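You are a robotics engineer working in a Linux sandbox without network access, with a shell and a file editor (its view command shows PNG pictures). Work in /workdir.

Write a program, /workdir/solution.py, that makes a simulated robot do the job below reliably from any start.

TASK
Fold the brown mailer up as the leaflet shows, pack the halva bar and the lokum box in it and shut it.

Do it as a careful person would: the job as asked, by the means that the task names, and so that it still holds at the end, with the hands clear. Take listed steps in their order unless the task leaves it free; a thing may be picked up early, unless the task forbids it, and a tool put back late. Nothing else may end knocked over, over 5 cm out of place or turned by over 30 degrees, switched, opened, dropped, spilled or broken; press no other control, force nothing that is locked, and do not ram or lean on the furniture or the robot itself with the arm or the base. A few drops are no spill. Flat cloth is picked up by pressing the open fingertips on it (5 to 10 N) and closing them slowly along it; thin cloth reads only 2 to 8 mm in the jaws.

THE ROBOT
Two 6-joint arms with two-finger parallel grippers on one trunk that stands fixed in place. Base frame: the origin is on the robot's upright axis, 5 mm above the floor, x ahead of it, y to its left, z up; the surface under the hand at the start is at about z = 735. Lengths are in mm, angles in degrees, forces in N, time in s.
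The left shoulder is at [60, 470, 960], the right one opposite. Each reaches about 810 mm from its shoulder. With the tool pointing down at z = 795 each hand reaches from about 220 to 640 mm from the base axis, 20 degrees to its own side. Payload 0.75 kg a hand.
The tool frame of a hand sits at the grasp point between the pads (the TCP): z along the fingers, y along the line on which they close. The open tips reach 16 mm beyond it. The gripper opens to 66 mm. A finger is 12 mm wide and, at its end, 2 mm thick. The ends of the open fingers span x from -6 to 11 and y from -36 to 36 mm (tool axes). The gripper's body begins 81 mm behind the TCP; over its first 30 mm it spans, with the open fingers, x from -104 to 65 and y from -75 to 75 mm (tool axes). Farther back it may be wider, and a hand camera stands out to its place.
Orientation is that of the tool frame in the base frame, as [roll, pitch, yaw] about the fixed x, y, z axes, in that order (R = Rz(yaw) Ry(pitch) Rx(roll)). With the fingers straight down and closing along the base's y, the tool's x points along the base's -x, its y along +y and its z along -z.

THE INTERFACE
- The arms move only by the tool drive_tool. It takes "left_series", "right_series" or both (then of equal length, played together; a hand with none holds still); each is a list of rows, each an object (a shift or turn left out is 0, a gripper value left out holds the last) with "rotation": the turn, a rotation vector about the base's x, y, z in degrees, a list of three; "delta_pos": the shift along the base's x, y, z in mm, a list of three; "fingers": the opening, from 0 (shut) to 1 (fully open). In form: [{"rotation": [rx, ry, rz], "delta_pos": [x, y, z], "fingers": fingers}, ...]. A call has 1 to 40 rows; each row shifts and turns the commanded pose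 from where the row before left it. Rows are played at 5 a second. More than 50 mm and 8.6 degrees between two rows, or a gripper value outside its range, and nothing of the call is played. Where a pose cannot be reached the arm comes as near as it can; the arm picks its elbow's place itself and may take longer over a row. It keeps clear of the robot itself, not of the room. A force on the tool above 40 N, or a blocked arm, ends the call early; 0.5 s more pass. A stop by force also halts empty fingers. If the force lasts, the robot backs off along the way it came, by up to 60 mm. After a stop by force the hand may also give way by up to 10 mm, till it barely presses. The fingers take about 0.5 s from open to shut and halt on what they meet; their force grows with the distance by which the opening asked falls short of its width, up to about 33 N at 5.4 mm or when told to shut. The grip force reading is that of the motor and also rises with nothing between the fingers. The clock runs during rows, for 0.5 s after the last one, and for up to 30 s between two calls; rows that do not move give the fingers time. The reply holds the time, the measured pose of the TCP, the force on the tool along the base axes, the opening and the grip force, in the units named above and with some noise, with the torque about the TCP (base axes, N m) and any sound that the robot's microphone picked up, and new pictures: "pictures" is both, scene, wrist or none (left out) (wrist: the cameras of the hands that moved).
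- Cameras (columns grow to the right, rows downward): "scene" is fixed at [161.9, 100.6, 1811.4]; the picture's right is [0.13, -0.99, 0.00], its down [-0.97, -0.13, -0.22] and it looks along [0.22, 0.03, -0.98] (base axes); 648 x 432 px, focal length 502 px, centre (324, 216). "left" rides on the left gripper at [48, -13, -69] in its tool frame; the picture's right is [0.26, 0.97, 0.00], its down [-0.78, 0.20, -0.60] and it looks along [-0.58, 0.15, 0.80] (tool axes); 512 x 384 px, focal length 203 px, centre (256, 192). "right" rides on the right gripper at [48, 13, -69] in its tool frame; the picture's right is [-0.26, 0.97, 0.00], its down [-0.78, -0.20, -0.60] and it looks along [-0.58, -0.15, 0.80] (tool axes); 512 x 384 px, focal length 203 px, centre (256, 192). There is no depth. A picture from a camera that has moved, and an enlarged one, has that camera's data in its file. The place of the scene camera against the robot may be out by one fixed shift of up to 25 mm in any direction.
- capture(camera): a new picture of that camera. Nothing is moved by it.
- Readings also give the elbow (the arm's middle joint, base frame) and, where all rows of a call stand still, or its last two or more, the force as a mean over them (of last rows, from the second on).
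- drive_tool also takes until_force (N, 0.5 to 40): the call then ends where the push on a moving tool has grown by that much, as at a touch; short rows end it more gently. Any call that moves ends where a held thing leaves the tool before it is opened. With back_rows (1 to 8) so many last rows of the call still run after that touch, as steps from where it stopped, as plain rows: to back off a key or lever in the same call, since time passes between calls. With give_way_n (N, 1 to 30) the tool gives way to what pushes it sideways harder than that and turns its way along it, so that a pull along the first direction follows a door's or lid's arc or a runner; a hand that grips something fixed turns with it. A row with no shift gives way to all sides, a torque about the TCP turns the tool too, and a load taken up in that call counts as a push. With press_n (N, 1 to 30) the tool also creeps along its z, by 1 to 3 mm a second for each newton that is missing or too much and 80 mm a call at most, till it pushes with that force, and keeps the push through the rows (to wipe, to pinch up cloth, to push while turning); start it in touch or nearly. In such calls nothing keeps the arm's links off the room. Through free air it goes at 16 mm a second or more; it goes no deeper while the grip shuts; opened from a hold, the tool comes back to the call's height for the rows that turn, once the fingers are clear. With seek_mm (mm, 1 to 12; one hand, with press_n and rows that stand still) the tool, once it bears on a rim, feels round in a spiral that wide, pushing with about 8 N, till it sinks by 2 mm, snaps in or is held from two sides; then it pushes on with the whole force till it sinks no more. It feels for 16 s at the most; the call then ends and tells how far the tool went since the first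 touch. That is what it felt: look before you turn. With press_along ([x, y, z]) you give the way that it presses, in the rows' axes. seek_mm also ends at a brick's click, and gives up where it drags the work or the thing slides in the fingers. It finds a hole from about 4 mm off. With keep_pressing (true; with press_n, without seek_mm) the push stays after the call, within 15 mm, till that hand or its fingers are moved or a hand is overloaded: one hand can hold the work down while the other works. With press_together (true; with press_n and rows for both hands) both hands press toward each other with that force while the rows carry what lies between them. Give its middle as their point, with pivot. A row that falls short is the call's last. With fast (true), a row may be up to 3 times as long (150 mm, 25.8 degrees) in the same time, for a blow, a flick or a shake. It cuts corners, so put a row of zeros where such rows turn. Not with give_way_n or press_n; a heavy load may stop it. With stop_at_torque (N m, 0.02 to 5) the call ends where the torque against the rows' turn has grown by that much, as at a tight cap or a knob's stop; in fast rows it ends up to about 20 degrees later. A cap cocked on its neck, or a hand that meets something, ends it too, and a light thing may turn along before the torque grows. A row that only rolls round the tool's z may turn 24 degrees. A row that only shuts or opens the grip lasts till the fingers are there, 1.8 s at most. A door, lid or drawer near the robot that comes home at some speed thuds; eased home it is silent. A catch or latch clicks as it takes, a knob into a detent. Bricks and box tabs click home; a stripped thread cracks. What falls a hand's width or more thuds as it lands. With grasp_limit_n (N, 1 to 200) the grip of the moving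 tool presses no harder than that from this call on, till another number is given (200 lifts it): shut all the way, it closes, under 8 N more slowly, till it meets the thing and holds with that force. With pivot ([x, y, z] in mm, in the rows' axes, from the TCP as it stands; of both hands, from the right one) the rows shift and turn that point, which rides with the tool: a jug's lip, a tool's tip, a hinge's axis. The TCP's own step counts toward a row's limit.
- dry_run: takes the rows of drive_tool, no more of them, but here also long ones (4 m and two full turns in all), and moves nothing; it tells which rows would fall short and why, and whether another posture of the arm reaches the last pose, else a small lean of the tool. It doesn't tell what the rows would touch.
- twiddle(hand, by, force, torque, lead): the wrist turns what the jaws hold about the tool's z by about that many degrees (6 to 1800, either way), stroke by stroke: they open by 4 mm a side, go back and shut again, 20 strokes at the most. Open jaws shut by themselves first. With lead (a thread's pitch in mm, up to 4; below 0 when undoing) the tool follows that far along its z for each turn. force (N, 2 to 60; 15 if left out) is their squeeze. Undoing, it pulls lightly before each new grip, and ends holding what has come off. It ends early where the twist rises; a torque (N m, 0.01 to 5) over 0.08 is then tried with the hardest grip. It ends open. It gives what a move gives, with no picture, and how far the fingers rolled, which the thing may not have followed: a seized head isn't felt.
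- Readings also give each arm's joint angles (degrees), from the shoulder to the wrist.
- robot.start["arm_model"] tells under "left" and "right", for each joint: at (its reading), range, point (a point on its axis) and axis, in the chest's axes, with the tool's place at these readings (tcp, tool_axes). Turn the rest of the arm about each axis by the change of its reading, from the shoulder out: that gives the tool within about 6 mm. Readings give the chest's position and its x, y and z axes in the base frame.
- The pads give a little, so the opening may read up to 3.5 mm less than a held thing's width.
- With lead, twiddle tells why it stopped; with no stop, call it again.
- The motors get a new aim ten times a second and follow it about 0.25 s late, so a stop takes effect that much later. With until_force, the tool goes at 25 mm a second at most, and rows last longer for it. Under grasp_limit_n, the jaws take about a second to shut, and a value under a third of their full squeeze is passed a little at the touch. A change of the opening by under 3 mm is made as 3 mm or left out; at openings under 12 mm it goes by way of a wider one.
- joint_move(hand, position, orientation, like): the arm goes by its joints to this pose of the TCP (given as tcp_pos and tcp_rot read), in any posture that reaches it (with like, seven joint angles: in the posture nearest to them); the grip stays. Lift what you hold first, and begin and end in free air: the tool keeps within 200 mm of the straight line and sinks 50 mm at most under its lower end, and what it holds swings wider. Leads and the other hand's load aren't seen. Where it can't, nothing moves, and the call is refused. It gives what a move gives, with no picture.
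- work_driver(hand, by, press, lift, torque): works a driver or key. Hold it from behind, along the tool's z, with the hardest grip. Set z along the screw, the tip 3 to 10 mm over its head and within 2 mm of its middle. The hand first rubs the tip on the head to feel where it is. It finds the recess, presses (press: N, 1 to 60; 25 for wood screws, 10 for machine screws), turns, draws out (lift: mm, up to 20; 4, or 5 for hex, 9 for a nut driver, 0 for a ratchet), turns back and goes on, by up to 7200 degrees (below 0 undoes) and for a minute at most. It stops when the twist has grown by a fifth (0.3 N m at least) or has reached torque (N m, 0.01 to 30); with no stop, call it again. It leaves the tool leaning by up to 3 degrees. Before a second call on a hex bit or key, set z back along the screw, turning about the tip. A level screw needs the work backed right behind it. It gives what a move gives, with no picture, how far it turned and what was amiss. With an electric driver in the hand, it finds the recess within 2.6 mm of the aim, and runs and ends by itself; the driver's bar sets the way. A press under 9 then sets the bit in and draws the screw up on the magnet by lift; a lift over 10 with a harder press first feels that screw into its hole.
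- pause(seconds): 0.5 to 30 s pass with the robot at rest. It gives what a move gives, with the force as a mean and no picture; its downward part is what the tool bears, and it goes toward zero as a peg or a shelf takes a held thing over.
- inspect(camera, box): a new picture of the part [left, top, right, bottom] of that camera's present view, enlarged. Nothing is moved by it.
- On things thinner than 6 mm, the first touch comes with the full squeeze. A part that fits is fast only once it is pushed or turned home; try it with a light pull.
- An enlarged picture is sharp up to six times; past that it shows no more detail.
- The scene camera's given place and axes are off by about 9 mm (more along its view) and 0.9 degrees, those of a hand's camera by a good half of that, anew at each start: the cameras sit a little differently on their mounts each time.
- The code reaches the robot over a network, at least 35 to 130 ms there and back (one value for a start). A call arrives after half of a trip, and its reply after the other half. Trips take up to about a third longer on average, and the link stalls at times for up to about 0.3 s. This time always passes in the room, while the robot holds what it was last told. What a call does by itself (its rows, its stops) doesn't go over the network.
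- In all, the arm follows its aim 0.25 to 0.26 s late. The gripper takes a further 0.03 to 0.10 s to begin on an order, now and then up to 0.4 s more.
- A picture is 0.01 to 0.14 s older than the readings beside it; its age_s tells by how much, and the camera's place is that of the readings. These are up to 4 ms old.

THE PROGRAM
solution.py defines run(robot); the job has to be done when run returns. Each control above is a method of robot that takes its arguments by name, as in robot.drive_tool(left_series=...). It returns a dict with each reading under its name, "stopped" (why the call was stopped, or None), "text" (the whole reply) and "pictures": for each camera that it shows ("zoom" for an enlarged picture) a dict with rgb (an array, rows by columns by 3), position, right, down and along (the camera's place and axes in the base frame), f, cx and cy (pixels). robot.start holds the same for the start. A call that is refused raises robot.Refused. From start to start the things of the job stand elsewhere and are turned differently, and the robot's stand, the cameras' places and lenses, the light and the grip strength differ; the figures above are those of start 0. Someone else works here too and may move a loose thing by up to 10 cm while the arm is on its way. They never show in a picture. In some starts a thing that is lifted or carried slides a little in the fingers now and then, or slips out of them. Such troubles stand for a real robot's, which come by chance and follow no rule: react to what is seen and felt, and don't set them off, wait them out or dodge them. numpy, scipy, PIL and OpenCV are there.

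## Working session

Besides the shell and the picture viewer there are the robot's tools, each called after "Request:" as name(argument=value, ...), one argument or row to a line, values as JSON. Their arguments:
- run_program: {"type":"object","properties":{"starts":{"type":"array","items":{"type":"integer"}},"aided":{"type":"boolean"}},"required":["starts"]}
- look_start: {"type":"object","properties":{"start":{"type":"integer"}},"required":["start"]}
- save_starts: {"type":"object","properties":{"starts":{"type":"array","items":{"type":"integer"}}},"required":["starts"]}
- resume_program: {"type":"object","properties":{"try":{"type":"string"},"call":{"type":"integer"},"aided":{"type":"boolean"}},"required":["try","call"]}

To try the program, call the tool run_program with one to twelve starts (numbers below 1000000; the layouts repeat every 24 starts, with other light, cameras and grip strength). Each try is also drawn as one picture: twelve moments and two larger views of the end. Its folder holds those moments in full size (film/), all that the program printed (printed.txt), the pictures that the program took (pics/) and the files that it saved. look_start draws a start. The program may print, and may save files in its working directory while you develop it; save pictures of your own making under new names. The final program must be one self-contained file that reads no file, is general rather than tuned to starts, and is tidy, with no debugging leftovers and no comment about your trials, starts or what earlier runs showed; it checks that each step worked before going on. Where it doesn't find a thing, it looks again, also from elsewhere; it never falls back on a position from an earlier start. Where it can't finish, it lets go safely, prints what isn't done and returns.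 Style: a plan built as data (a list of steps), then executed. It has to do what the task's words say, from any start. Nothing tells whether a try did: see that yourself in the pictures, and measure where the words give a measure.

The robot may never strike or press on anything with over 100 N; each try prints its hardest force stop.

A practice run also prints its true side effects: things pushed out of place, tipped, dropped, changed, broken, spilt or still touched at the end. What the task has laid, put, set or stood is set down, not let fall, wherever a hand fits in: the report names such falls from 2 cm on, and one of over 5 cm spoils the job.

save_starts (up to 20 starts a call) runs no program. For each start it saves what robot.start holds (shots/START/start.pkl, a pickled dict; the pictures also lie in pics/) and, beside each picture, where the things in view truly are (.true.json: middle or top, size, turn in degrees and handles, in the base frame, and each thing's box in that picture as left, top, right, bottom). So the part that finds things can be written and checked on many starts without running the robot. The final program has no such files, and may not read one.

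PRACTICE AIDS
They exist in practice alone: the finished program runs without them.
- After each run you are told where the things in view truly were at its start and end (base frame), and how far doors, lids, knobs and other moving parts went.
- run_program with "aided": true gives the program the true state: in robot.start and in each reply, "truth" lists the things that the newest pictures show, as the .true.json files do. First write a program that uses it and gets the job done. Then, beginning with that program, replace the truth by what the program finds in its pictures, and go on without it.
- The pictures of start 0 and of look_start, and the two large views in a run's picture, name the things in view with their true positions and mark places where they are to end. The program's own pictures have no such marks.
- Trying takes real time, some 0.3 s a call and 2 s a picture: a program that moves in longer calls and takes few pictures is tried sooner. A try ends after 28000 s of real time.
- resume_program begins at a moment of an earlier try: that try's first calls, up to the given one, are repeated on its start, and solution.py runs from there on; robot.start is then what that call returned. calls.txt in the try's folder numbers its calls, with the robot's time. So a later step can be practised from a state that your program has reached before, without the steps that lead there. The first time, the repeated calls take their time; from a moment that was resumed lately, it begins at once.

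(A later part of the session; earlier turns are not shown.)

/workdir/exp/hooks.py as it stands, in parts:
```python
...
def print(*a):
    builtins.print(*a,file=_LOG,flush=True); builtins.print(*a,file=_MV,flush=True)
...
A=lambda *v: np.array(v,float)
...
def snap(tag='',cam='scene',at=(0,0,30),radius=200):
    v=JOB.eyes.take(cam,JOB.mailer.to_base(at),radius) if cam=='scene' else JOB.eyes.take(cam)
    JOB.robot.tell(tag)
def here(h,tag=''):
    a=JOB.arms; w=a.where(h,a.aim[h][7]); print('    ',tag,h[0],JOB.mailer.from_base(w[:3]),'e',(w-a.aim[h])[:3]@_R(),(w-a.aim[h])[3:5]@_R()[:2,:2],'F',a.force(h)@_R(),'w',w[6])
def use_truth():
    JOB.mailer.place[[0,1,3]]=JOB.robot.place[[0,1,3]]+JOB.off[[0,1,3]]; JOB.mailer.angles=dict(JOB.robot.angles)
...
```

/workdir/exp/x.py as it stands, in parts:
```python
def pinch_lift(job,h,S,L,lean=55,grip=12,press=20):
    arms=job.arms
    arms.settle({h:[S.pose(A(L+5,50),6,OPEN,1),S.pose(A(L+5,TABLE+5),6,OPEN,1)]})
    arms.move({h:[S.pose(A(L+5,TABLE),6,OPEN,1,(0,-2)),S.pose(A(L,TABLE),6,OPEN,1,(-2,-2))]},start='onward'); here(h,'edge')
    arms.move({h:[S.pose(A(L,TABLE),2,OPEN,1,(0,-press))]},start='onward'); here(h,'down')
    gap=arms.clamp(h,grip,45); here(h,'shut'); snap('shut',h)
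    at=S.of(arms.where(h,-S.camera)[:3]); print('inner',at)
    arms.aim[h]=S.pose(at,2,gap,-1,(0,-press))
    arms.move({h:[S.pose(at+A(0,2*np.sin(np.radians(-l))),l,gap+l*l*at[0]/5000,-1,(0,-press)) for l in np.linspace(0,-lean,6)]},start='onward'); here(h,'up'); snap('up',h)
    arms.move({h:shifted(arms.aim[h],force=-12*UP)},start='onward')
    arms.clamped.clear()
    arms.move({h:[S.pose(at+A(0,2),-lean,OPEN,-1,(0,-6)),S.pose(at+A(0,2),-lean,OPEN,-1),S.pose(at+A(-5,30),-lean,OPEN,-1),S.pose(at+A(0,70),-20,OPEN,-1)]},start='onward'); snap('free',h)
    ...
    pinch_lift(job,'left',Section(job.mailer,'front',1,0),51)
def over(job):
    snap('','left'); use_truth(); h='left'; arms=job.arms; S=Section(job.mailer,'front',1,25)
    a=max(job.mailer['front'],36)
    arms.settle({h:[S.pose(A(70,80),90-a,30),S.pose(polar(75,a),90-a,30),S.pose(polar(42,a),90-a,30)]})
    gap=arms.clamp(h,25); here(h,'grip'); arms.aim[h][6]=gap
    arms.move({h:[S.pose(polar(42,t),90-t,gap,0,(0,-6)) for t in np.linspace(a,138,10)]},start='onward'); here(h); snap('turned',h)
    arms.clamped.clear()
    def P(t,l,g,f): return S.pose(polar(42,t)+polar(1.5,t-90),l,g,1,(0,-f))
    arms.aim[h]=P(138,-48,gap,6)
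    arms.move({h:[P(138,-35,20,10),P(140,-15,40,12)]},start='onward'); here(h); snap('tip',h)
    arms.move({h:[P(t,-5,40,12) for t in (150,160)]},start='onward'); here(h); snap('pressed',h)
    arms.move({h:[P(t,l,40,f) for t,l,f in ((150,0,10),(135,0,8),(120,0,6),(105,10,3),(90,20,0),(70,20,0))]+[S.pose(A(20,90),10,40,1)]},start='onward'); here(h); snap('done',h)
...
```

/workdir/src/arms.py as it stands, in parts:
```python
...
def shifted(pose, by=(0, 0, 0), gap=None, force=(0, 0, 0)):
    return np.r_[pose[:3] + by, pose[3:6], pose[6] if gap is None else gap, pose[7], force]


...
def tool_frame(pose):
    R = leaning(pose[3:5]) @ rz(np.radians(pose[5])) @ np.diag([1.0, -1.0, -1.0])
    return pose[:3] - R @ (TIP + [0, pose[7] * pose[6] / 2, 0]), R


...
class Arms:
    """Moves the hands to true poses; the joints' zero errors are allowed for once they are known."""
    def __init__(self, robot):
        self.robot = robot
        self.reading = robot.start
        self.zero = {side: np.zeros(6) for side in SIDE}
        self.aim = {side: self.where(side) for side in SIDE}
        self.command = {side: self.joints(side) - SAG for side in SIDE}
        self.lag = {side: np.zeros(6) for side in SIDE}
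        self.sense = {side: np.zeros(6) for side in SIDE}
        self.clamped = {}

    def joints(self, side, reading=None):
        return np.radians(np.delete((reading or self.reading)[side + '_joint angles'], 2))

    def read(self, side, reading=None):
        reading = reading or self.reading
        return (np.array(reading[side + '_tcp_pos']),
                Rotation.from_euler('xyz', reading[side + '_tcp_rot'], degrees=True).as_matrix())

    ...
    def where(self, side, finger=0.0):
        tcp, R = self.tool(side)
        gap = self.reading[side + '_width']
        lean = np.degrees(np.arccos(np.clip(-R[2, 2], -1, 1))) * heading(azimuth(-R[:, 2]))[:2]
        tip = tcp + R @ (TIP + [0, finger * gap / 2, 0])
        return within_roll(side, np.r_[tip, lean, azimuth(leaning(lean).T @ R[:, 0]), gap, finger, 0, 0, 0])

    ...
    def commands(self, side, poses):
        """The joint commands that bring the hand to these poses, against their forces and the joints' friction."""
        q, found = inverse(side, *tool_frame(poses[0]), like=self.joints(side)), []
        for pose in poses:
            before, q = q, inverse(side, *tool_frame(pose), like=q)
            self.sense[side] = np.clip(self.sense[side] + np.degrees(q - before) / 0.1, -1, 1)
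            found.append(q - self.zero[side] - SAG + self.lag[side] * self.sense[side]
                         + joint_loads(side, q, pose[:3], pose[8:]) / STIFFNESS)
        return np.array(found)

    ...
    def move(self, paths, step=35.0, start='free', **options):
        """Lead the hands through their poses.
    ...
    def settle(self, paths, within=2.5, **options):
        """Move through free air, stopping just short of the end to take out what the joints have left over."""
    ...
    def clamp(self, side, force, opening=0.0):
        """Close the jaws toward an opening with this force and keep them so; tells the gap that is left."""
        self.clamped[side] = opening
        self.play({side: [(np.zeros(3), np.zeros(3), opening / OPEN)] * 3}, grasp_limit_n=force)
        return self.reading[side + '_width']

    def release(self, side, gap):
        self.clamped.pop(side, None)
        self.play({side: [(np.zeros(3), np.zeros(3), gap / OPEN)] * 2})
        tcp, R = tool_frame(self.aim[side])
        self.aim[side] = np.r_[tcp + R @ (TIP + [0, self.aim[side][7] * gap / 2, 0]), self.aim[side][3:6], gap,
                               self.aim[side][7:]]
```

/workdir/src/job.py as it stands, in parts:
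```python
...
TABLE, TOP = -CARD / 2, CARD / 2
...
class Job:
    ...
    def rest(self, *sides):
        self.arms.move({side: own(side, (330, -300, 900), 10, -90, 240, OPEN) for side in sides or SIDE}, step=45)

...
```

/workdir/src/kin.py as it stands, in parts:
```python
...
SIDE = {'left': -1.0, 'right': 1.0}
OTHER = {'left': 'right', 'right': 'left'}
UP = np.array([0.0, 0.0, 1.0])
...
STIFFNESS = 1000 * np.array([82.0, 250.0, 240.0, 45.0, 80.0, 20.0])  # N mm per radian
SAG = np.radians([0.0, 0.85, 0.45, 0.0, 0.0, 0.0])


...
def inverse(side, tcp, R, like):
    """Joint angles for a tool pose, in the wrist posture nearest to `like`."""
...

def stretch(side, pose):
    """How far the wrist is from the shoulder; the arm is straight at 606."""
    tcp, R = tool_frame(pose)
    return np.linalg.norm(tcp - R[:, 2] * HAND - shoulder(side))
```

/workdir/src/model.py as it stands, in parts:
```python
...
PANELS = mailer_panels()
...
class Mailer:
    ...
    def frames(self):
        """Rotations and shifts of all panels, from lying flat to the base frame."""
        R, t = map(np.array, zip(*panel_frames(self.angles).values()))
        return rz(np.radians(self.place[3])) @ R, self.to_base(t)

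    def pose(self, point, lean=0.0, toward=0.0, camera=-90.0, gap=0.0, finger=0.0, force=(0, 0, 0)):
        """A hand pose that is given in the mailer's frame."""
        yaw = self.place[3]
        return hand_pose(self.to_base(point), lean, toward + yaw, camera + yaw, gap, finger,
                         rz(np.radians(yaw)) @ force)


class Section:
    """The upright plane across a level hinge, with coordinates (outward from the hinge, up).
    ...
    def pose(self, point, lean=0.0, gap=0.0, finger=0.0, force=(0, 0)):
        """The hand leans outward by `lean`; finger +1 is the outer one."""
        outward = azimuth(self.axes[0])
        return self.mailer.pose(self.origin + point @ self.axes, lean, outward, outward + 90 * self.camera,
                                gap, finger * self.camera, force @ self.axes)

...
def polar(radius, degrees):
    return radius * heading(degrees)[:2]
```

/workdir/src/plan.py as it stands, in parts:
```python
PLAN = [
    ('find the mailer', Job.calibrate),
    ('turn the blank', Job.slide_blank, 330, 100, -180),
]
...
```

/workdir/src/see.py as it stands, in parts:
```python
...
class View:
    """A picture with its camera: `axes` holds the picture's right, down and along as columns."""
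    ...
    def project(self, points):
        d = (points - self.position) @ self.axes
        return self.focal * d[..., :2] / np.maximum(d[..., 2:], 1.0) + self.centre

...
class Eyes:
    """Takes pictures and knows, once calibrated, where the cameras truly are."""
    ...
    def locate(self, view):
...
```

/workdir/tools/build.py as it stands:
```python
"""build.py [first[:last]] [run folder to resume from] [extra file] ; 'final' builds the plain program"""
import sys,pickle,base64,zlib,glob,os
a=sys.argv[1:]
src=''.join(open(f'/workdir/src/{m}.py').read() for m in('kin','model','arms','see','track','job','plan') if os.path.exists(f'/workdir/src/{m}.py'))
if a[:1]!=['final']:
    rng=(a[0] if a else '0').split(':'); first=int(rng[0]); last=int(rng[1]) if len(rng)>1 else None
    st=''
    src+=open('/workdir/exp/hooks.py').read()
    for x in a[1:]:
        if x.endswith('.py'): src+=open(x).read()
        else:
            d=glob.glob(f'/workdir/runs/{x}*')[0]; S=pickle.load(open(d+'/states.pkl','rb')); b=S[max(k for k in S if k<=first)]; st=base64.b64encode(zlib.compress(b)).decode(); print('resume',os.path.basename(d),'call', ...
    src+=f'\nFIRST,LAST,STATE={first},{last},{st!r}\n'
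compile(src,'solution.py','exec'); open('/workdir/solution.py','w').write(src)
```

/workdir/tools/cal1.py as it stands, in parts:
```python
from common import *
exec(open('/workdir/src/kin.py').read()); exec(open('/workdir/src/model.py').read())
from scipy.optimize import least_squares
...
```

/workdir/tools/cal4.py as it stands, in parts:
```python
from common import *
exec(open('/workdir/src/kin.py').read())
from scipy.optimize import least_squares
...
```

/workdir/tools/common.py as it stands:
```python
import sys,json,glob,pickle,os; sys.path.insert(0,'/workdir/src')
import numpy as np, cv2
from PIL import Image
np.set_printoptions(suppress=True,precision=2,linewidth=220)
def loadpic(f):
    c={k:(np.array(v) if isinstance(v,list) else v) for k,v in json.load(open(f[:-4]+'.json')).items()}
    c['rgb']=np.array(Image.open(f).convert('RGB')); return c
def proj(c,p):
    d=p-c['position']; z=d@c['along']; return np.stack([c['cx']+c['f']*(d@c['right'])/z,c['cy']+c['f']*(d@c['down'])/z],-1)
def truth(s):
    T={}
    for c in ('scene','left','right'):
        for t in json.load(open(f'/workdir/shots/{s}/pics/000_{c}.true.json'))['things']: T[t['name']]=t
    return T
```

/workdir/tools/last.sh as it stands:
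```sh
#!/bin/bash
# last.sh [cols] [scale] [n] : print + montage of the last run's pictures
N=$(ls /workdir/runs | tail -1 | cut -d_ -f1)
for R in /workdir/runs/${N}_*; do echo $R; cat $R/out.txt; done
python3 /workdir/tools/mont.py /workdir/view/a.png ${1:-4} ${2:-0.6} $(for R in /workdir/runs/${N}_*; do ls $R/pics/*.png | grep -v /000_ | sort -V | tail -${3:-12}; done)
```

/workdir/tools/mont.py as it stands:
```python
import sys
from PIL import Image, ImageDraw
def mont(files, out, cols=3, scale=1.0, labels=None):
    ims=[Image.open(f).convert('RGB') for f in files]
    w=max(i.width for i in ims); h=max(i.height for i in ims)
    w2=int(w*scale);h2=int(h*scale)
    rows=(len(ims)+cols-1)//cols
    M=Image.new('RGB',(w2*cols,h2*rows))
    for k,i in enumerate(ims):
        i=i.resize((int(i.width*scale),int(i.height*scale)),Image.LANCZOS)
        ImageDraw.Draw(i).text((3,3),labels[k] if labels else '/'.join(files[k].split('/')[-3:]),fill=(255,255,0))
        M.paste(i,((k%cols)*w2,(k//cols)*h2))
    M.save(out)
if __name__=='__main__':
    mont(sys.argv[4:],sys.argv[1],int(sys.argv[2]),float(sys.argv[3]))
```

```bash
cd /workdir && python3 - <<'EOF'
import pickle
print([j['range'] for j in pickle.load(open('shots/0/start.pkl','rb'))['arm_model']['left']['joints']])
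s=open('src/kin.py').read()
s=s.replace("SAG = np.radians([0.0, 0.85, 0.45, 0.0, 0.0, 0.0])\n","")
s=s.replace('''def stretch(''','''def sag(q):
    """How far the arm's own weight takes the joints past their commands."""
    return np.radians([0.0, 0.6 + 0.9 * np.sin(q[1]), 0.45, 0.0, 0.0, 0.0])


def stretch(''')
open('src/kin.py','w').write(s)
s=open('src/arms.py').read()
s=s.replace("self.joints(side) - SAG for","self.joints(side) for").replace("- SAG + self.lag","- sag(q) + self.lag").replace("np.degrees(q - before) / 0.1","np.degrees(q - before) / 0.25")
open('src/arms.py','w').write(s)
s=open('src/model.py').read()
s+='''

def crease(length, degrees):
    """The moment (N mm) that it takes to fold a fresh crease of this length that far."""
    return 0.036 * length * (0.35 * degrees + 0.65 * np.clip(degrees, -18, 18))
'''
open('src/model.py','w').write(s)
s=open('exp/x.py').read()
s=s.replace("grip=12,press=20","grip=10,press=18")
s=s[:s.index("def over(")]+'''def face_grip(job,h,S,a,r):
    arms=job.arms
    arms.settle({h:[S.pose(A(70,90),90-a,30),S.pose(polar(80,a),90-a,30),S.pose(polar(r,a),90-a,30)]})
    gap=arms.clamp(h,25); here(h,'grip'); arms.aim[h][6]=gap
def over(job):
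    snap('','left'); use_truth(); h='left'; arms=job.arms; S=Section(job.mailer,'front',1,25)
    a=max(job.mailer['front'],36); r=47
    face_grip(job,h,S,a,r)
    arms.move({h:[S.pose(polar(r,t),90-t,3,0,(0,-5)) for t in np.linspace(a,148,10)]},start='onward'); here(h); snap('turned',h)
    def P(t,l,g,f): return S.pose(polar(r,t)+polar(1.5,t-90),l,g,1,(-.25*f,-f))
    arms.move({h:S.pose(polar(r,148),-58,3,0,(-2.5,-10))},start='onward')
    arms.clamped.clear()
    arms.aim[h]=P(148,-58,3,10)
    arms.move({h:[P(150,-45,15,10),P(155,-15,30,10)]},start='onward'); here(h); snap('tip',h)
    arms.move({h:[P(t,-5,30,10) for t in (160,163)]},start='onward'); here(h); snap('pressed',h)
    arms.move({h:[P(t,l,40,f) for t,l,f in ((150,0,8),(135,0,6),(120,0,4),(105,10,2),(90,20,0),(70,20,0))]+[S.pose(A(20,90),10,40,1)]},start='onward'); here(h); snap('done',h)
def flap(job):
    use_truth(); pinch_lift(job,'right',Section(job.mailer,'flap',-1),55)
def back(job):
    snap('','right'); use_truth(); arms,m=job.arms,job.mailer; h='right'; r=25
    hold=m.pose((0,-15,TOP),14,-90,0)
    arms.settle({'left':[shifted(hold,90*UP),shifted(hold,4*UP)]}); arms.move({'left':[hold,shifted(hold,force=-22*UP)]},start='onward'); here('left')
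    face_grip(job,h,Section(m,'flap',-1),36,r)
    S=Section(m,'back',-1)
    def P(t,d,b,k=1):
        f=k*np.linalg.solve([polar(61,t+90),polar(114.5,t+d+90)],[crease(190,t)-crease(174,d),crease(174,d)]) if d<-30 else k*polar(crease(190,t)/175,t+90)
        return S.pose(polar(61,t)+polar(114.5,t+d)+polar(r,t+d+b),90-t-d-b,3,0,f)
    arms.move({h:[P(t,t/6,32) for t in (10,20,30,40,50,60)]},start='onward'); here(h); snap('raised',h)
    arms.move({h:[P(45,0,32,.5),P(27,0,32,0),P(22,-18,34,-.5),P(35,-33,36,.3)]},start='onward'); here(h); snap('lowered',h)
    for st in (((50,-45,32),(65,-52,30)),((80,-55,28),(95,-55,25)),((112,-55,20),(130,-55,15))):
        arms.move({h:[P(*x) for x in st]},start='firm',step=12); here(h); snap(str(st[-1]),h)
    here('left'); arms.move({'left':[hold,shifted(hold,10*UP),m.pose((0,-30,80),25,-90,0),m.pose((0,-120,110),20,-90,0)]},start='onward'); snap('left',h)
    arms.move({h:[P(145,-55,12),P(160,-55,10)]},start='firm',step=12); here(h); snap('end',h)
    arms.move({h:[P(145,-50,12,.8),P(130,-42,15,.5),P(110,-33,20,.2),P(90,-24,25,0)]},start='onward',step=12); here(h); snap('back',h)
    arms.release(h,30); arms.move({h:shifted(arms.aim[h],60*UP)}); job.rest(); snap('done')
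PLAN+=[('lift',lift),('over',over),('flap',flap),('back',back)]
'''
open('exp/x.py','w').write(s)
EOF
python3 tools/build.py 3 023 exp/x.py
```

```text
resume 023_start16 call 64Traceback (most recent call last):
  File "<stdin>", line 2, in <module>
KeyError: 'joints'
```

Request:
resume_program(
  try="023_start16",
  call=64,
  aided=true,
)

```text
start 16: the program ran to its end; ended at 156 s after 13 calls; force stops 0; side effects: none; picture: runs/024_start16/film.png
truly, at the start (base frame, mm): brown mailer middle [293.0, -2.0, 738.0], turned -90.0 degrees; halva bar middle [266.0, 358.0, 745.0], turned -101.0 degrees; brown mailer inside top [297.0, -2.0, 739.0], turned -90.0 degrees; lokum box middle [466.0, -291.0, 746.0], turned -17.0 degrees; brown mailer right back ear middle [382.0, -123.0, 738.0], turned to 0.0 degrees (shut 90.0, open 0.0); brown mailer right outer wall middle [293.0, -131.0, 738.0], turned to -0.0 degrees (shut 90.0, open 0.0); brown mailer right wall top middle [294.0, -165.0, 738.0], turned to 0.0 degrees (shut 90.0, open 0.0); brown mailer right inner wall middle [294.0, -199.0, 738.0], turned to 0.0 degrees (shut 90.0, open 0.0); brown mailer back wall middle [382.0, -2.0, 738.0], turned to -0.0 degrees (shut 90.0, open 0.0); brown mailer right front ear middle [205.0, -124.0, 738.0], turned to -0.0 degrees (shut 90.0, open 0.0); brown mailer right lid wing middle [472.0, -111.0, 738.0], turned to 0.0 degrees (shut 90.0, open 0.0); brown mailer lid middle [470.0, -2.0, 738.0], turned to -0.0 degrees (shut 90.0, open 0.0); brown mailer front wall middle [204.0, -3.0, 738.0], turned to 0.0 degrees (shut 90.0, open 0.0); brown mailer left back ear middle [380.0, 119.0, 738.0], turned to 0.0 degrees (shut 90.0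, open 0.0); brown mailer left outer wall middle [292.0, 127.0, 738.0], turned to -0.0 degrees (shut 90.0, open 0.0); brown mailer left wall top middle [292.0, 160.0, 738.0], turned to 0.0 degrees (shut 90.0, open 0.0)
truly, at the end (base frame, mm): brown mailer middle [337.0, 45.0, 738.0], turned -175.0 degrees; halva bar middle [266.0, 358.0, 745.0], turned -101.0 degrees; brown mailer inside top [337.0, 41.0, 739.0], turned -175.0 degrees; lokum box middle [466.0, -291.0, 746.0], turned -17.0 degrees; brown mailer front wall middle [331.0, 113.0, 767.0], turned to 73.8 degrees (shut 90.0, open 0.0); brown mailer right front ear middle [210.0, 103.0, 766.0], turned to -1.3 degrees (shut 90.0, open 0.0); brown mailer left front ear middle [452.0, 123.0, 766.0], turned to -1.3 degrees (shut 90.0, open 0.0); brown mailer right outer wall middle [208.0, 35.0, 738.0], turned to 0.0 degrees (shut 90.0, open 0.0); brown mailer tuck flap middle [359.0, -215.0, 738.0], turned to 0.0 degrees (shut 90.0, open 0.0); brown mailer right wall top middle [174.0, 32.0, 738.0], turned to -0.0 degrees (shut 90.0, open 0.0); brown mailer left outer wall middle [465.0, 56.0, 738.0], turned to 0.0 degrees (shut 90.0, open 0.0); brown mailer back wall middle [344.0, -44.0, 738.0], turned to -0.0 degrees (shut 90.0, open 0.0); brown mailer right inner wall middle [141.0, 29.0, 738.0], turned to -0.0 degrees (shut 90.0, open 0.0); brown mailer left wall top middle [499.0, 59.0, 738.0], turned to -0.0 degrees (shut 90.0, open 0.0); brown mailer right back ear middle [223.0, -53.0, 738.0], turned to 0.0 degrees (shut 90.0, open 0.0); brown mailer lid middle [351.0, -131.0, 738.0], turned to 0.0 degrees (shut 90.0, open 0.0)
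truly, parts that move: brown mailer right back ear turns from 90 (shut) to 0 (open) degrees: 0 at the start, 0 to 0 on the way, 0 at the end; brown mailer right outer wall turns from 90 (shut) to 0 (open) degrees: -0 at the start, -0 to 0.3 on the way, 0 at the end; brown mailer right wall top turns from 90 (shut) to 0 (open) degrees: 0 at the start, 0 to 0 on the way, -0 at the end; brown mailer right inner wall turns from 90 (shut) to 0 (open) degrees: 0 at the start, 0 to 0 on the way, -0 at the end; brown mailer back wall turns from 90 (shut) to 0 (open) degrees: -0 at the start, -0 to 0.4 on the way, -0 at the end; brown mailer right front ear turns from 90 (shut) to 0 (open) degrees: -0 at the start, -3.1 to -0 on the way, -1.3 at the end; brown mailer right lid wing turns from 90 (shut) to 0 (open) degrees: 0 at the start, 0 to 0 on the way, 0 at the end; brown mailer lid turns from 90 (shut) to 0 (open) degrees: -0 at the start, -0 to 0.2 on the way, 0 at the end
```

```bash
cd /workdir && tools/last.sh 4 0.5 8
```

```text
/workdir/runs/024_start16
== 3 over (call 65, 134.7 s)
66   TRUE  [ 334.   79.  738. -180.]  front=32
     grip l [ 25.2 -92.1  23.9] e [ 0.2  0.8 -0.8] [-0.3  0.3] F [ 4.7 -2.6  3.1] w 2.2
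      l [ 27.3 -26.4  27.7] e [ 2.3  1.4 -0.4] [-0.4 -0.2] F [  5.7 -12.1  12.7] w 2.2
71   TRUE turned [ 333.   78.  738. -178.]  front=138 LfEa=-3 RfEa=-3
      l [ 27.7 -34.5  20.1] e [ 2.7 -6.7 -8.1] [-1.   1.3] F [-3.8  6.8  4.7] w 39.5
73   TRUE tip [ 333.   75.  738. -178.]  front=136 LfEa=-2 RfEa=-2
      l [ 27.  -25.9  11.2] e [ 2.  -5.8 -4.5] [-0.7  0.9] F [ 3.3 -9.3 12.1] w 39.2
75   TRUE pressed [ 335.   57.  738. -177.]  front=135 LfEa=-1 RfEa=-1
      l [ 27.3 -79.4  89.1] e [ 2.3 -0.4 -0.9] [-0.6  0.2] F [-0.8 -1.4 -4.6] w 38.5
77   TRUE done [ 337.   45.  738. -175.]  front=74 LfEa=-1 RfEa=-1
end 77 155.7
```

View /workdir/view/a.png

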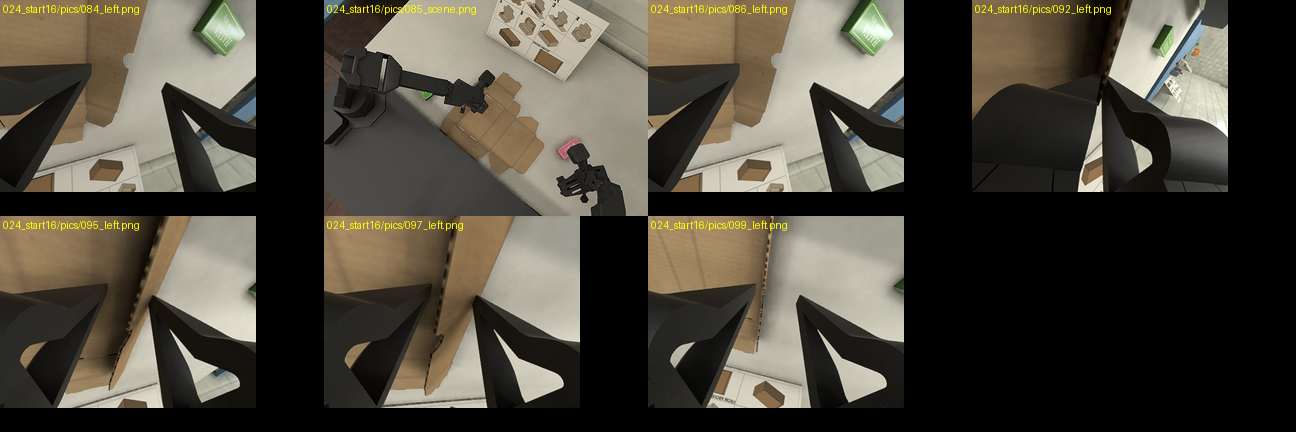

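```bash
cd /workdir && python3 - <<'EOF'
s=open('src/kin.py').read()
s=s.replace("SAG = np.radians([0.0, 0.85, 0.45, 0.0, 0.0, 0.0])\n","")
s=s.replace('''def stretch(''','''def sag(q):
    """How far the arm's own weight takes the joints past their commands."""
    return np.radians([0.0, 0.6 + 0.9 * np.sin(q[1]), 0.45, 0.0, 0.0, 0.0])


def stretch(''')
open('src/kin.py','w').write(s)
s=open('src/arms.py').read()
s=s.replace("self.joints(side) - SAG for","self.joints(side) for").replace("- SAG + self.lag","- sag(q) + self.lag").replace("np.degrees(q - before) / 0.1","np.degrees(q - before) / 0.25")
open('src/arms.py','w').write(s)
s=open('src/model.py').read()
s+='''

def crease(length, degrees):
    """The moment (N mm) that it takes to fold a fresh crease of this length that far."""
    return 0.036 * length * (0.35 * degrees + 0.65 * np.clip(degrees, -18, 18))
'''
open('src/model.py','w').write(s)
s=open('exp/x.py').read()
s=s.replace("grip=12,press=20","grip=10,press=18")
s=s[:s.index("def over(")]+'''def face_grip(job,h,S,a,r):
    arms=job.arms
    arms.settle({h:[S.pose(A(70,90),90-a,30),S.pose(polar(80,a),90-a,30),S.pose(polar(r,a),90-a,30)]})
    gap=arms.clamp(h,33); here(h,'grip'); arms.aim[h][6]=gap
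def over(job):
    snap('','left'); use_truth(); h='left'; arms=job.arms; S=Section(job.mailer,'front',1,25)
    a=max(job.mailer['front'],36); r=44
    face_grip(job,h,S,a,r)
    arms.move({h:[S.pose(polar(r,t),90-t,3,0,(0,-5)) for t in np.linspace(a,148,10)]},start='onward'); here(h); snap('turned',h)
    def P(t,l,g,f): return S.pose(polar(r,t)+polar(1.5,t-90),l,g,1,(-.25*f,-f))
    arms.move({h:S.pose(polar(r,148),-58,3,0,(-2.5,-10))},start='onward')
    arms.clamped.clear()
    arms.aim[h]=P(148,-58,3,10)
    arms.move({h:[P(150,-45,15,10),P(155,-15,30,11)]},start='onward'); here(h); snap('tip',h)
    arms.move({h:[P(t,-5,30,12) for t in (160,163)]},start='onward'); here(h); snap('pressed',h)
    arms.move({h:[P(t,l,40,f) for t,l,f in ((150,0,8),(135,0,6),(120,0,4),(105,10,2),(90,20,0),(70,20,0))]+[S.pose(A(20,90),10,40,1)]},start='onward'); here(h); snap('done',h)
def flap(job):
    use_truth(); pinch_lift(job,'right',Section(job.mailer,'flap',-1),55)
def back(job):
    snap('','right'); use_truth(); arms,m=job.arms,job.mailer; h='right'; r=25
    hold=m.pose((0,-15,TOP),14,-90,0)
    arms.settle({'left':[shifted(hold,90*UP),shifted(hold,4*UP)]}); arms.move({'left':[hold,shifted(hold,force=-22*UP)]},start='onward'); here('left')
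    face_grip(job,h,Section(m,'flap',-1),36,r)
    S=Section(m,'back',-1)
    def P(t,d,b,k=1):
        f=k*np.linalg.solve([polar(61,t+90),polar(114.5,t+d+90)],[crease(190,t)-crease(174,d),crease(174,d)]) if d<-30 else k*polar(crease(190,t)/175,t+90)
        return S.pose(polar(61,t)+polar(114.5,t+d)+polar(r,t+d+b),90-t-d-b,3,0,f)
    arms.move({h:[P(t,t/6,32) for t in (10,20,30,40,50,60)]},start='onward'); here(h); snap('raised',h)
    arms.move({h:[P(45,0,32,.5),P(27,0,32,0),P(22,-18,34,-.5),P(35,-33,36,.3)]},start='onward'); here(h); snap('lowered',h)
    for st in (((50,-45,32),(65,-52,30)),((80,-55,28),(95,-55,25)),((112,-55,20),(130,-55,15))):
        arms.move({h:[P(*x) for x in st]},start='firm',step=12); here(h); snap(str(st[-1]),h)
    here('left'); arms.move({'left':[hold,shifted(hold,10*UP),m.pose((0,-30,80),25,-90,0),m.pose((0,-120,110),20,-90,0)]},start='onward'); snap('left',h)
    arms.move({h:[P(145,-55,12),P(160,-55,10)]},start='firm',step=12); here(h); snap('end',h)
    arms.move({h:[P(145,-50,12,.8),P(130,-42,15,.5),P(110,-33,20,.2),P(90,-24,25,0)]},start='onward',step=12); here(h); snap('back',h)
    arms.release(h,30); arms.move({h:shifted(arms.aim[h],60*UP)}); job.rest(); snap('done')
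PLAN+=[('lift',lift),('over',over),('flap',flap),('back',back)]
'''
s=s.replace("use_truth(); pinch_lift(job,'right'","use_truth(); job.rest('left'); pinch_lift(job,'right'")
open('exp/x.py','w').write(s)
import pickle
print(str(pickle.load(open('shots/0/start.pkl','rb'))['arm_model']['left'])[:1000])
EOF
python3 tools/build.py 3 023 exp/x.py
```

```text
{'at': [40.02, 5.57, 0.01, 82.46, 0.02, 93.28, 39.86], 'range': [[-175.0, 175.0], [-104.0, 70.0], [0.0, 0.0], [2.0, 178.0], [-175.0, 175.0], [-105.0, 126.0], [-175.0, 175.0]], 'point': [[60.0, 470.0, -48.1], [60.0, 470.0, 0.0], [60.0, 470.0, 0.0], [127.7, 413.2, 292.8], [280.8, 284.6, 299.7], [357.3, 220.4, 303.1], [355.4, 221.9, 198.4]], 'axis': [[0.0, 0.0, -1.0], [0.643, 0.7658, 0.0], [0.0, 0.0, 0.0], [0.643, 0.7658, 0.0], [-0.7654, 0.6427, -0.0344], [0.643, 0.7658, -0.0003], [0.0177, -0.0144, 0.9997]], 'slides': [False, False, False, False, False, False, False], 'tcp': [353.8, 223.3, 103.4], 'tool_axes': [[-0.9999, 0.0018, 0.0169], [0.0021, 0.9999, 0.0144], [-0.0169, 0.0144, -0.9998]]}
resume 023_start16 call 64
```

Request:
resume_program(
  try="023_start16",
  call=64,
  aided=true,
)

```text
start 16: the program ran to its end; ended at 210 s after 42 calls; force stops 1, the hardest at 44 N; side effects: sweet box is still touched; sweet box flap is still touched; picture: runs/025_start16/film.png
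truly, at the start (base frame, mm): brown mailer middle [293.0, -2.0, 738.0], turned -90.0 degrees; halva bar middle [266.0, 358.0, 745.0], turned -101.0 degrees; brown mailer inside top [297.0, -2.0, 739.0], turned -90.0 degrees; lokum box middle [466.0, -291.0, 746.0], turned -17.0 degrees; brown mailer right back ear middle [382.0, -123.0, 738.0], turned to 0.0 degrees (shut 90.0, open 0.0); brown mailer right outer wall middle [293.0, -131.0, 738.0], turned to -0.0 degrees (shut 90.0, open 0.0); brown mailer right wall top middle [294.0, -165.0, 738.0], turned to 0.0 degrees (shut 90.0, open 0.0); brown mailer right inner wall middle [294.0, -199.0, 738.0], turned to 0.0 degrees (shut 90.0, open 0.0); brown mailer back wall middle [382.0, -2.0, 738.0], turned to -0.0 degrees (shut 90.0, open 0.0); brown mailer right front ear middle [205.0, -124.0, 738.0], turned to -0.0 degrees (shut 90.0, open 0.0); brown mailer right lid wing middle [472.0, -111.0, 738.0], turned to 0.0 degrees (shut 90.0, open 0.0); brown mailer lid middle [470.0, -2.0, 738.0], turned to -0.0 degrees (shut 90.0, open 0.0); brown mailer front wall middle [204.0, -3.0, 738.0], turned to 0.0 degrees (shut 90.0, open 0.0); brown mailer left back ear middle [380.0, 119.0, 738.0], turned to 0.0 degrees (shut 90.0, open 0.0); brown mailer left outer wall middle [292.0, 127.0, 738.0], turned to -0.0 degrees (shut 90.0, open 0.0); brown mailer left wall top middle [292.0, 160.0, 738.0], turned to 0.0 degrees (shut 90.0, open 0.0)
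truly, at the end (base frame, mm): brown mailer middle [338.0, 53.0, 738.0], turned -177.0 degrees; halva bar middle [266.0, 358.0, 745.0], turned -101.0 degrees; brown mailer inside top [338.0, 49.0, 739.0], turned -177.0 degrees; lokum box middle [466.0, -291.0, 746.0], turned -17.0 degrees; brown mailer tuck flap middle [350.0, -154.0, 875.0], turned to 6.6 degrees (shut 90.0, open 0.0); brown mailer front wall middle [334.0, 117.0, 768.0], turned to 80.6 degrees (shut 90.0, open 0.0); brown mailer lid middle [346.0, -95.0, 816.0], turned to 2.9 degrees (shut 90.0, open 0.0); brown mailer back wall middle [343.0, -29.0, 757.0], turned to 39.8 degrees (shut 90.0, open 0.0); brown mailer left front ear middle [455.0, 124.0, 767.0], turned to -0.9 degrees (shut 90.0, open 0.0); brown mailer left outer wall middle [467.0, 61.0, 738.0], turned to 0.1 degrees (shut 90.0, open 0.0); brown mailer right front ear middle [213.0, 111.0, 767.0], turned to -0.9 degrees (shut 90.0, open 0.0); brown mailer right outer wall middle [209.0, 46.0, 738.0], turned to 0.1 degrees (shut 90.0, open 0.0); brown mailer left lid wing middle [456.0, -89.0, 817.0], turned to 0.0 degrees (shut 90.0, open 0.0); brown mailer right lid wing middle [237.0, -101.0, 817.0], turned to 0.0 degrees (shut 90.0, open 0.0); brown mailer left back ear middle [464.0, -21.0, 757.0], turned to 0.2 degrees (shut 90.0, open 0.0); brown mailer right back ear middle [222.0, -35.0, 757.0], turned to 0.0 degrees (shut 90.0, open 0.0)
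truly, parts that move: brown mailer right back ear turns from 90 (shut) to 0 (open) degrees: 0 at the start, 0 to 0 on the way, 0 at the end; brown mailer right outer wall turns from 90 (shut) to 0 (open) degrees: -0 at the start, -0 to 0.3 on the way, 0.1 at the end; brown mailer right wall top turns from 90 (shut) to 0 (open) degrees: 0 at the start, 0 to 0 on the way, 0 at the end; brown mailer right inner wall turns from 90 (shut) to 0 (open) degrees: 0 at the start, 0 to 0 on the way, 0 at the end; brown mailer back wall turns from 90 (shut) to 0 (open) degrees: -0 at the start, -0 to 60.2 on the way, 39.8 at the end; brown mailer right front ear turns from 90 (shut) to 0 (open) degrees: -0 at the start, -7 to -0 on the way, -0.9 at the end; brown mailer right lid wing turns from 90 (shut) to 0 (open) degrees: 0 at the start, 0 to 0.1 on the way, 0 at the end; brown mailer lid turns from 90 (shut) to 0 (open) degrees: -0 at the start, -2.3 to 10.2 on the way, 2.9 at the end
```

```bash
cd /workdir && tools/last.sh 4 0.5 4
```

```text
/workdir/runs/025_start16
== 3 over (call 65, 134.7 s)
66   TRUE  [ 334.   79.  738. -180.]  front=32
     grip l [ 24.3 -93.7  26.4] e [-0.7  0.9  0.6] [ 0.  -0.2] F [ 3.7 -1.8  5.1] w 2.5
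   ! 70 ['left hand out of reach, approached as far as the arm can: row 20 (row 20: joint 2 at its end (1 is at the shoulder); short by 4.0 mm and 3.0 degrees)']
      l [ 28.2 -23.3  30.8] e [ 3.2 -1.6  7.5] [ 0.  -9.7] F [  5.  -12.7   9.5] w 2.5
71   TRUE turned [ 331.   76.  738. -179.]  front=136 LfEa=-2 RfEa=-2
      l [ 25.4 -16.5  18.9] e [ 0.4  3.3 -1.1] [-0.3 -8.9] F [-4.3  6.3  5.1] w 31.0
74   TRUE tip [ 334.   56.  738. -179.]  front=137 LfEa=-4 RfEa=-4
      l [ 24.8 -13.4  17.6] e [-0.2  4.   3.3] [-0.1 -9. ] F [ 1.6 -3.8 14.4] w 31.0
76   TRUE pressed [ 334.   54.  738. -179.]  front=140 LfEa=-7 RfEa=-7
      l [ 23.5 -75.1  91.4] e [-1.5  3.9  1.4] [-0.2 -8.7] F [ 0.1 -2.3 -4.9] w 40.2
78   TRUE done [ 334.   46.  738. -178.]  front=81 LfEa=-1 RfEa=-1
== 4 flap (call 78, 156.6 s)
     edge r [  1.1 294.3  -1.3] e [1.1 4.8 0.2] [-0.4 -0.5] F [ 6.1 10.1 12. ] w 66.0
     down r [  0.9 293.5  -1.3] e [0.9 4.  0.2] [-0.2 -0.1] F [ 6.4  8.7 23.7] w 65.2
     shut r [  0.9 288.2  -1. ] e [ 0.9 -1.3  0.5] [-0.4 -0.2] F [ 6.4  7.8 21.3] w 60.0
85   TRUE shut [ 334.   46.  738. -178.]  front=81 LfEa=-1 RfEa=-1
inner [-6.3  0.9]
     up r [ -0.1 233.4   3.7] e [-0.1  5.2  1.1] [-1.   0.1] F [ 7.2 10.4 25. ] w 51.2
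87   TRUE up [ 334.   46.  738. -178.]  front=81 flap=57 LfEa=-1 RfEa=-1
90   TRUE free [ 334.   48.  738. -178.]  front=81 flap=28 LfEa=-1 RfEa=-1
== 5 back (call 90, 183.1 s)
91   TRUE  [ 334.   48.  738. -178.]  front=81 flap=28 LfEa=-1 RfEa=-1
      l [ -2.8 -14.6   1. ] e [-2.8  0.4 -0.5] [-0.3 -0.1] F [ 2.5 -3.4 26. ] w 0.0
     grip r [  0.3 251.9  16. ] e [ 0.3 -2.8  1.3] [-0.1  0.4] F [4.7 1.6 4.4] w 2.0
      r [  0.  124.9 182.4] e [ 0.   1.5 -2.4] [-0.6  0.1] F [ 4.5 12.1 -5.4] w 1.8
100   TRUE raised [ 334.   46.  738. -179.]  front=81 back=60 lid=10 flap=31 LfEa=-1 RfEa=-1
      r [  2.1 248.1  50.3] e [ 2.1  5.  -4. ] [-0.3 -0.5] F [-1.3  9.1 -3.8] w 1.8
102   TRUE lowered [ 334.   46.  738. -179.]  front=81 back=13 lid=-2 flap=28 LfEa=-1 RfEa=-1
      r [ -7.2 217.8 109.2] e [-7.2  3.2 11.1] [1.5 1.4] F [ 4.4 24.   9.2] w 2.0
104   TRUE (65, -52, 30) [ 337.   51.  738. -177.]  front=81 back=34 lid=-2 flap=12 LfEa=-1 RfEa=-1
   ! 105 ['stopped in row 4 (right hand): the force on the tool passed its limit at 44 N (the readings are from after the stop); the commanded pose is now the measured one']
FAILED Trouble('stopped in row 4 (right hand): the force on the tool passed its limit at 44 N (the readings are from after the stop); the commanded pose is now the measured one')
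106   TRUE fail [ 338.   53.  738. -177.]  front=81 back=40 lid=3 flap=7 LfEa=-1 RfEa=-1
end 106 210.0
```

View /workdir/view/a.png

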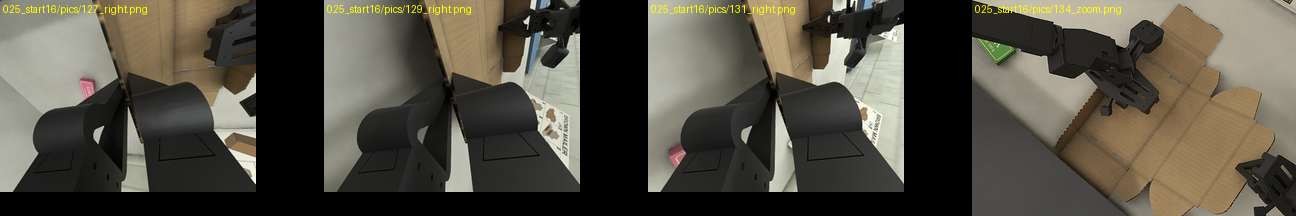

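```bash
cd /workdir; cat > tools/geo.py <<'EOF'
from common import *
for m in('kin','model','arms','see'): exec(open(f'/workdir/src/{m}.py').read())
from scipy.spatial import ConvexHull
A=lambda *v: np.array(v,float)
def box(x,y,z): return [(a,b,c) for a in x for b in y for c in z]
def parts(side,gap):
    P={}
    for s,n in((1,'f+'),(-1,'f-')):
        g=gap/2; P[n]=box((-2,8.5),(s*g,s*(g+3)),(16,))+box((-24,22),(s*g,s*(g+28)),(-50,))+box((-20,20),(s*g,s*(g+28)),(-81,))
    P['rail']=box((-20,20),(-75,75),(-81,-108)); P['body']=box((-32,32),(-38,38),(-100,-225))
    P['cam']=box((20,65),(13*SIDE[side]-16,13*SIDE[side]+16),(-68,-100)); P['cube']=box((-128,-78),(-23,23),(-98,-145)); P['arm']=box((-90,-30),(-12,12),(-125,-150))
    return {k:np.array(v,float) for k,v in P.items()}
def hulls(side,pose):
    t,R=tool_frame(pose); return {k:v@R.T+t for k,v in parts(side,pose[6]).items()}
GRID={}
for n,(_,_,_,o) in PANELS.items():
    o=np.array(o,np.float32); g=[(x,y,0) for x in np.arange(o[:,0].min(),o[:,0].max(),4) for y in np.arange(o[:,1].min(),o[:,1].max(),4) if cv2.pointPolygonTest(o,(float(x),float(y)),False)>=0]
    for a,b in zip(o,np.roll(o,-1,0)): g+=[(*p,0) for p in np.linspace(a,b,2+int(np.linalg.norm(b-a)/2))]
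    GRID[n]=np.array(g)
LIM=np.array([[-175,175],[-104,70],[2,178],[-175,175],[-105,126],[-175,175]])
LIKE={h:np.radians([40,20,100,0,50,30]) for h in SIDE}
def check(side,pose,m,other=None,near=5,tag=''):
    q=inverse(side,*tool_frame(pose),LIKE[side]); LIKE[side]=q; out=[]; H=hulls(side,pose); Rs,ts=m.frames()
    for k,v in H.items():
        eq=ConvexHull(v).equations
        if v[:,2].min()-m.place[2]<near+2 and k[0]!='f': out.append(f'{k}/table {v[:,2].min()-m.place[2]-1.5:.0f}')
        for n,R,t in zip(PANELS,Rs,ts):
            d=((GRID[n]@R.T+t)@eq[:,:3].T+eq[:,3]).max(1).min()-1.5
            if d<near: out.append(f'{k}/{n} {d:.0f}')
        if other is not None:
            for k2,v2 in hulls(OTHER[side],other).items():
                e2=ConvexHull(v2).equations; d=max((v2@eq[:,:3].T+eq[:,3]).min(0).max(),(v@e2[:,:3].T+e2[:,3]).min(0).max())
                if d<25: out.append(f'{k}/OTHER {k2} {d:.0f}')
    d=np.degrees(q); t,R=tool_frame(pose); bad=(d<LIM[:,0]+6)|(d>LIM[:,1]-6); bad[4]|=abs(d[4])<12
    print(tag,side[0],'q',d.round().astype(int).tolist(),'LIMIT' if bad.any() else '',f'str{stretch(side,pose):.0f} minX{min(v[:,0].min() for v in H.values()):.0f}','; '.join(out))
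def run_state(run):
    d=glob.glob(f'/workdir/runs/{run}*')[0]; S=pickle.load(open(d+'/states.pkl','rb')); return d,pickle.loads(S[max(S)])
if __name__=='__main__':
    d,st=run_state('025'); r=pickle.load(open(d+'/log.pkl','rb'))[-1][2]
    class Rb: start=r
    arms=Arms(Rb); arms.zero=st['arms']['zero']; E=Eyes.__new__(Eyes); E.arms=arms; E.error=st['error']
    v=View('scene',loadpic(d+'/pics/134_zoom.png'),r); E.given=(v.position,v.axes); E.locate(v)
    img=cv2.resize((255*(v.rgb/255.)**.6).astype(np.uint8),None,fx=3,fy=3,interpolation=cv2.INTER_CUBIC)
    for k,p in hulls('left',arms.where('left')).items(): cv2.polylines(img,[cv2.convexHull((v.project(p)*3+1).astype(np.int32))],True,(255,0,0),1)
    Image.fromarray(img[150:850,400:1300]).save('view/a.png')
EOF
python3 tools/geo.py
```

```text
(no output)
```

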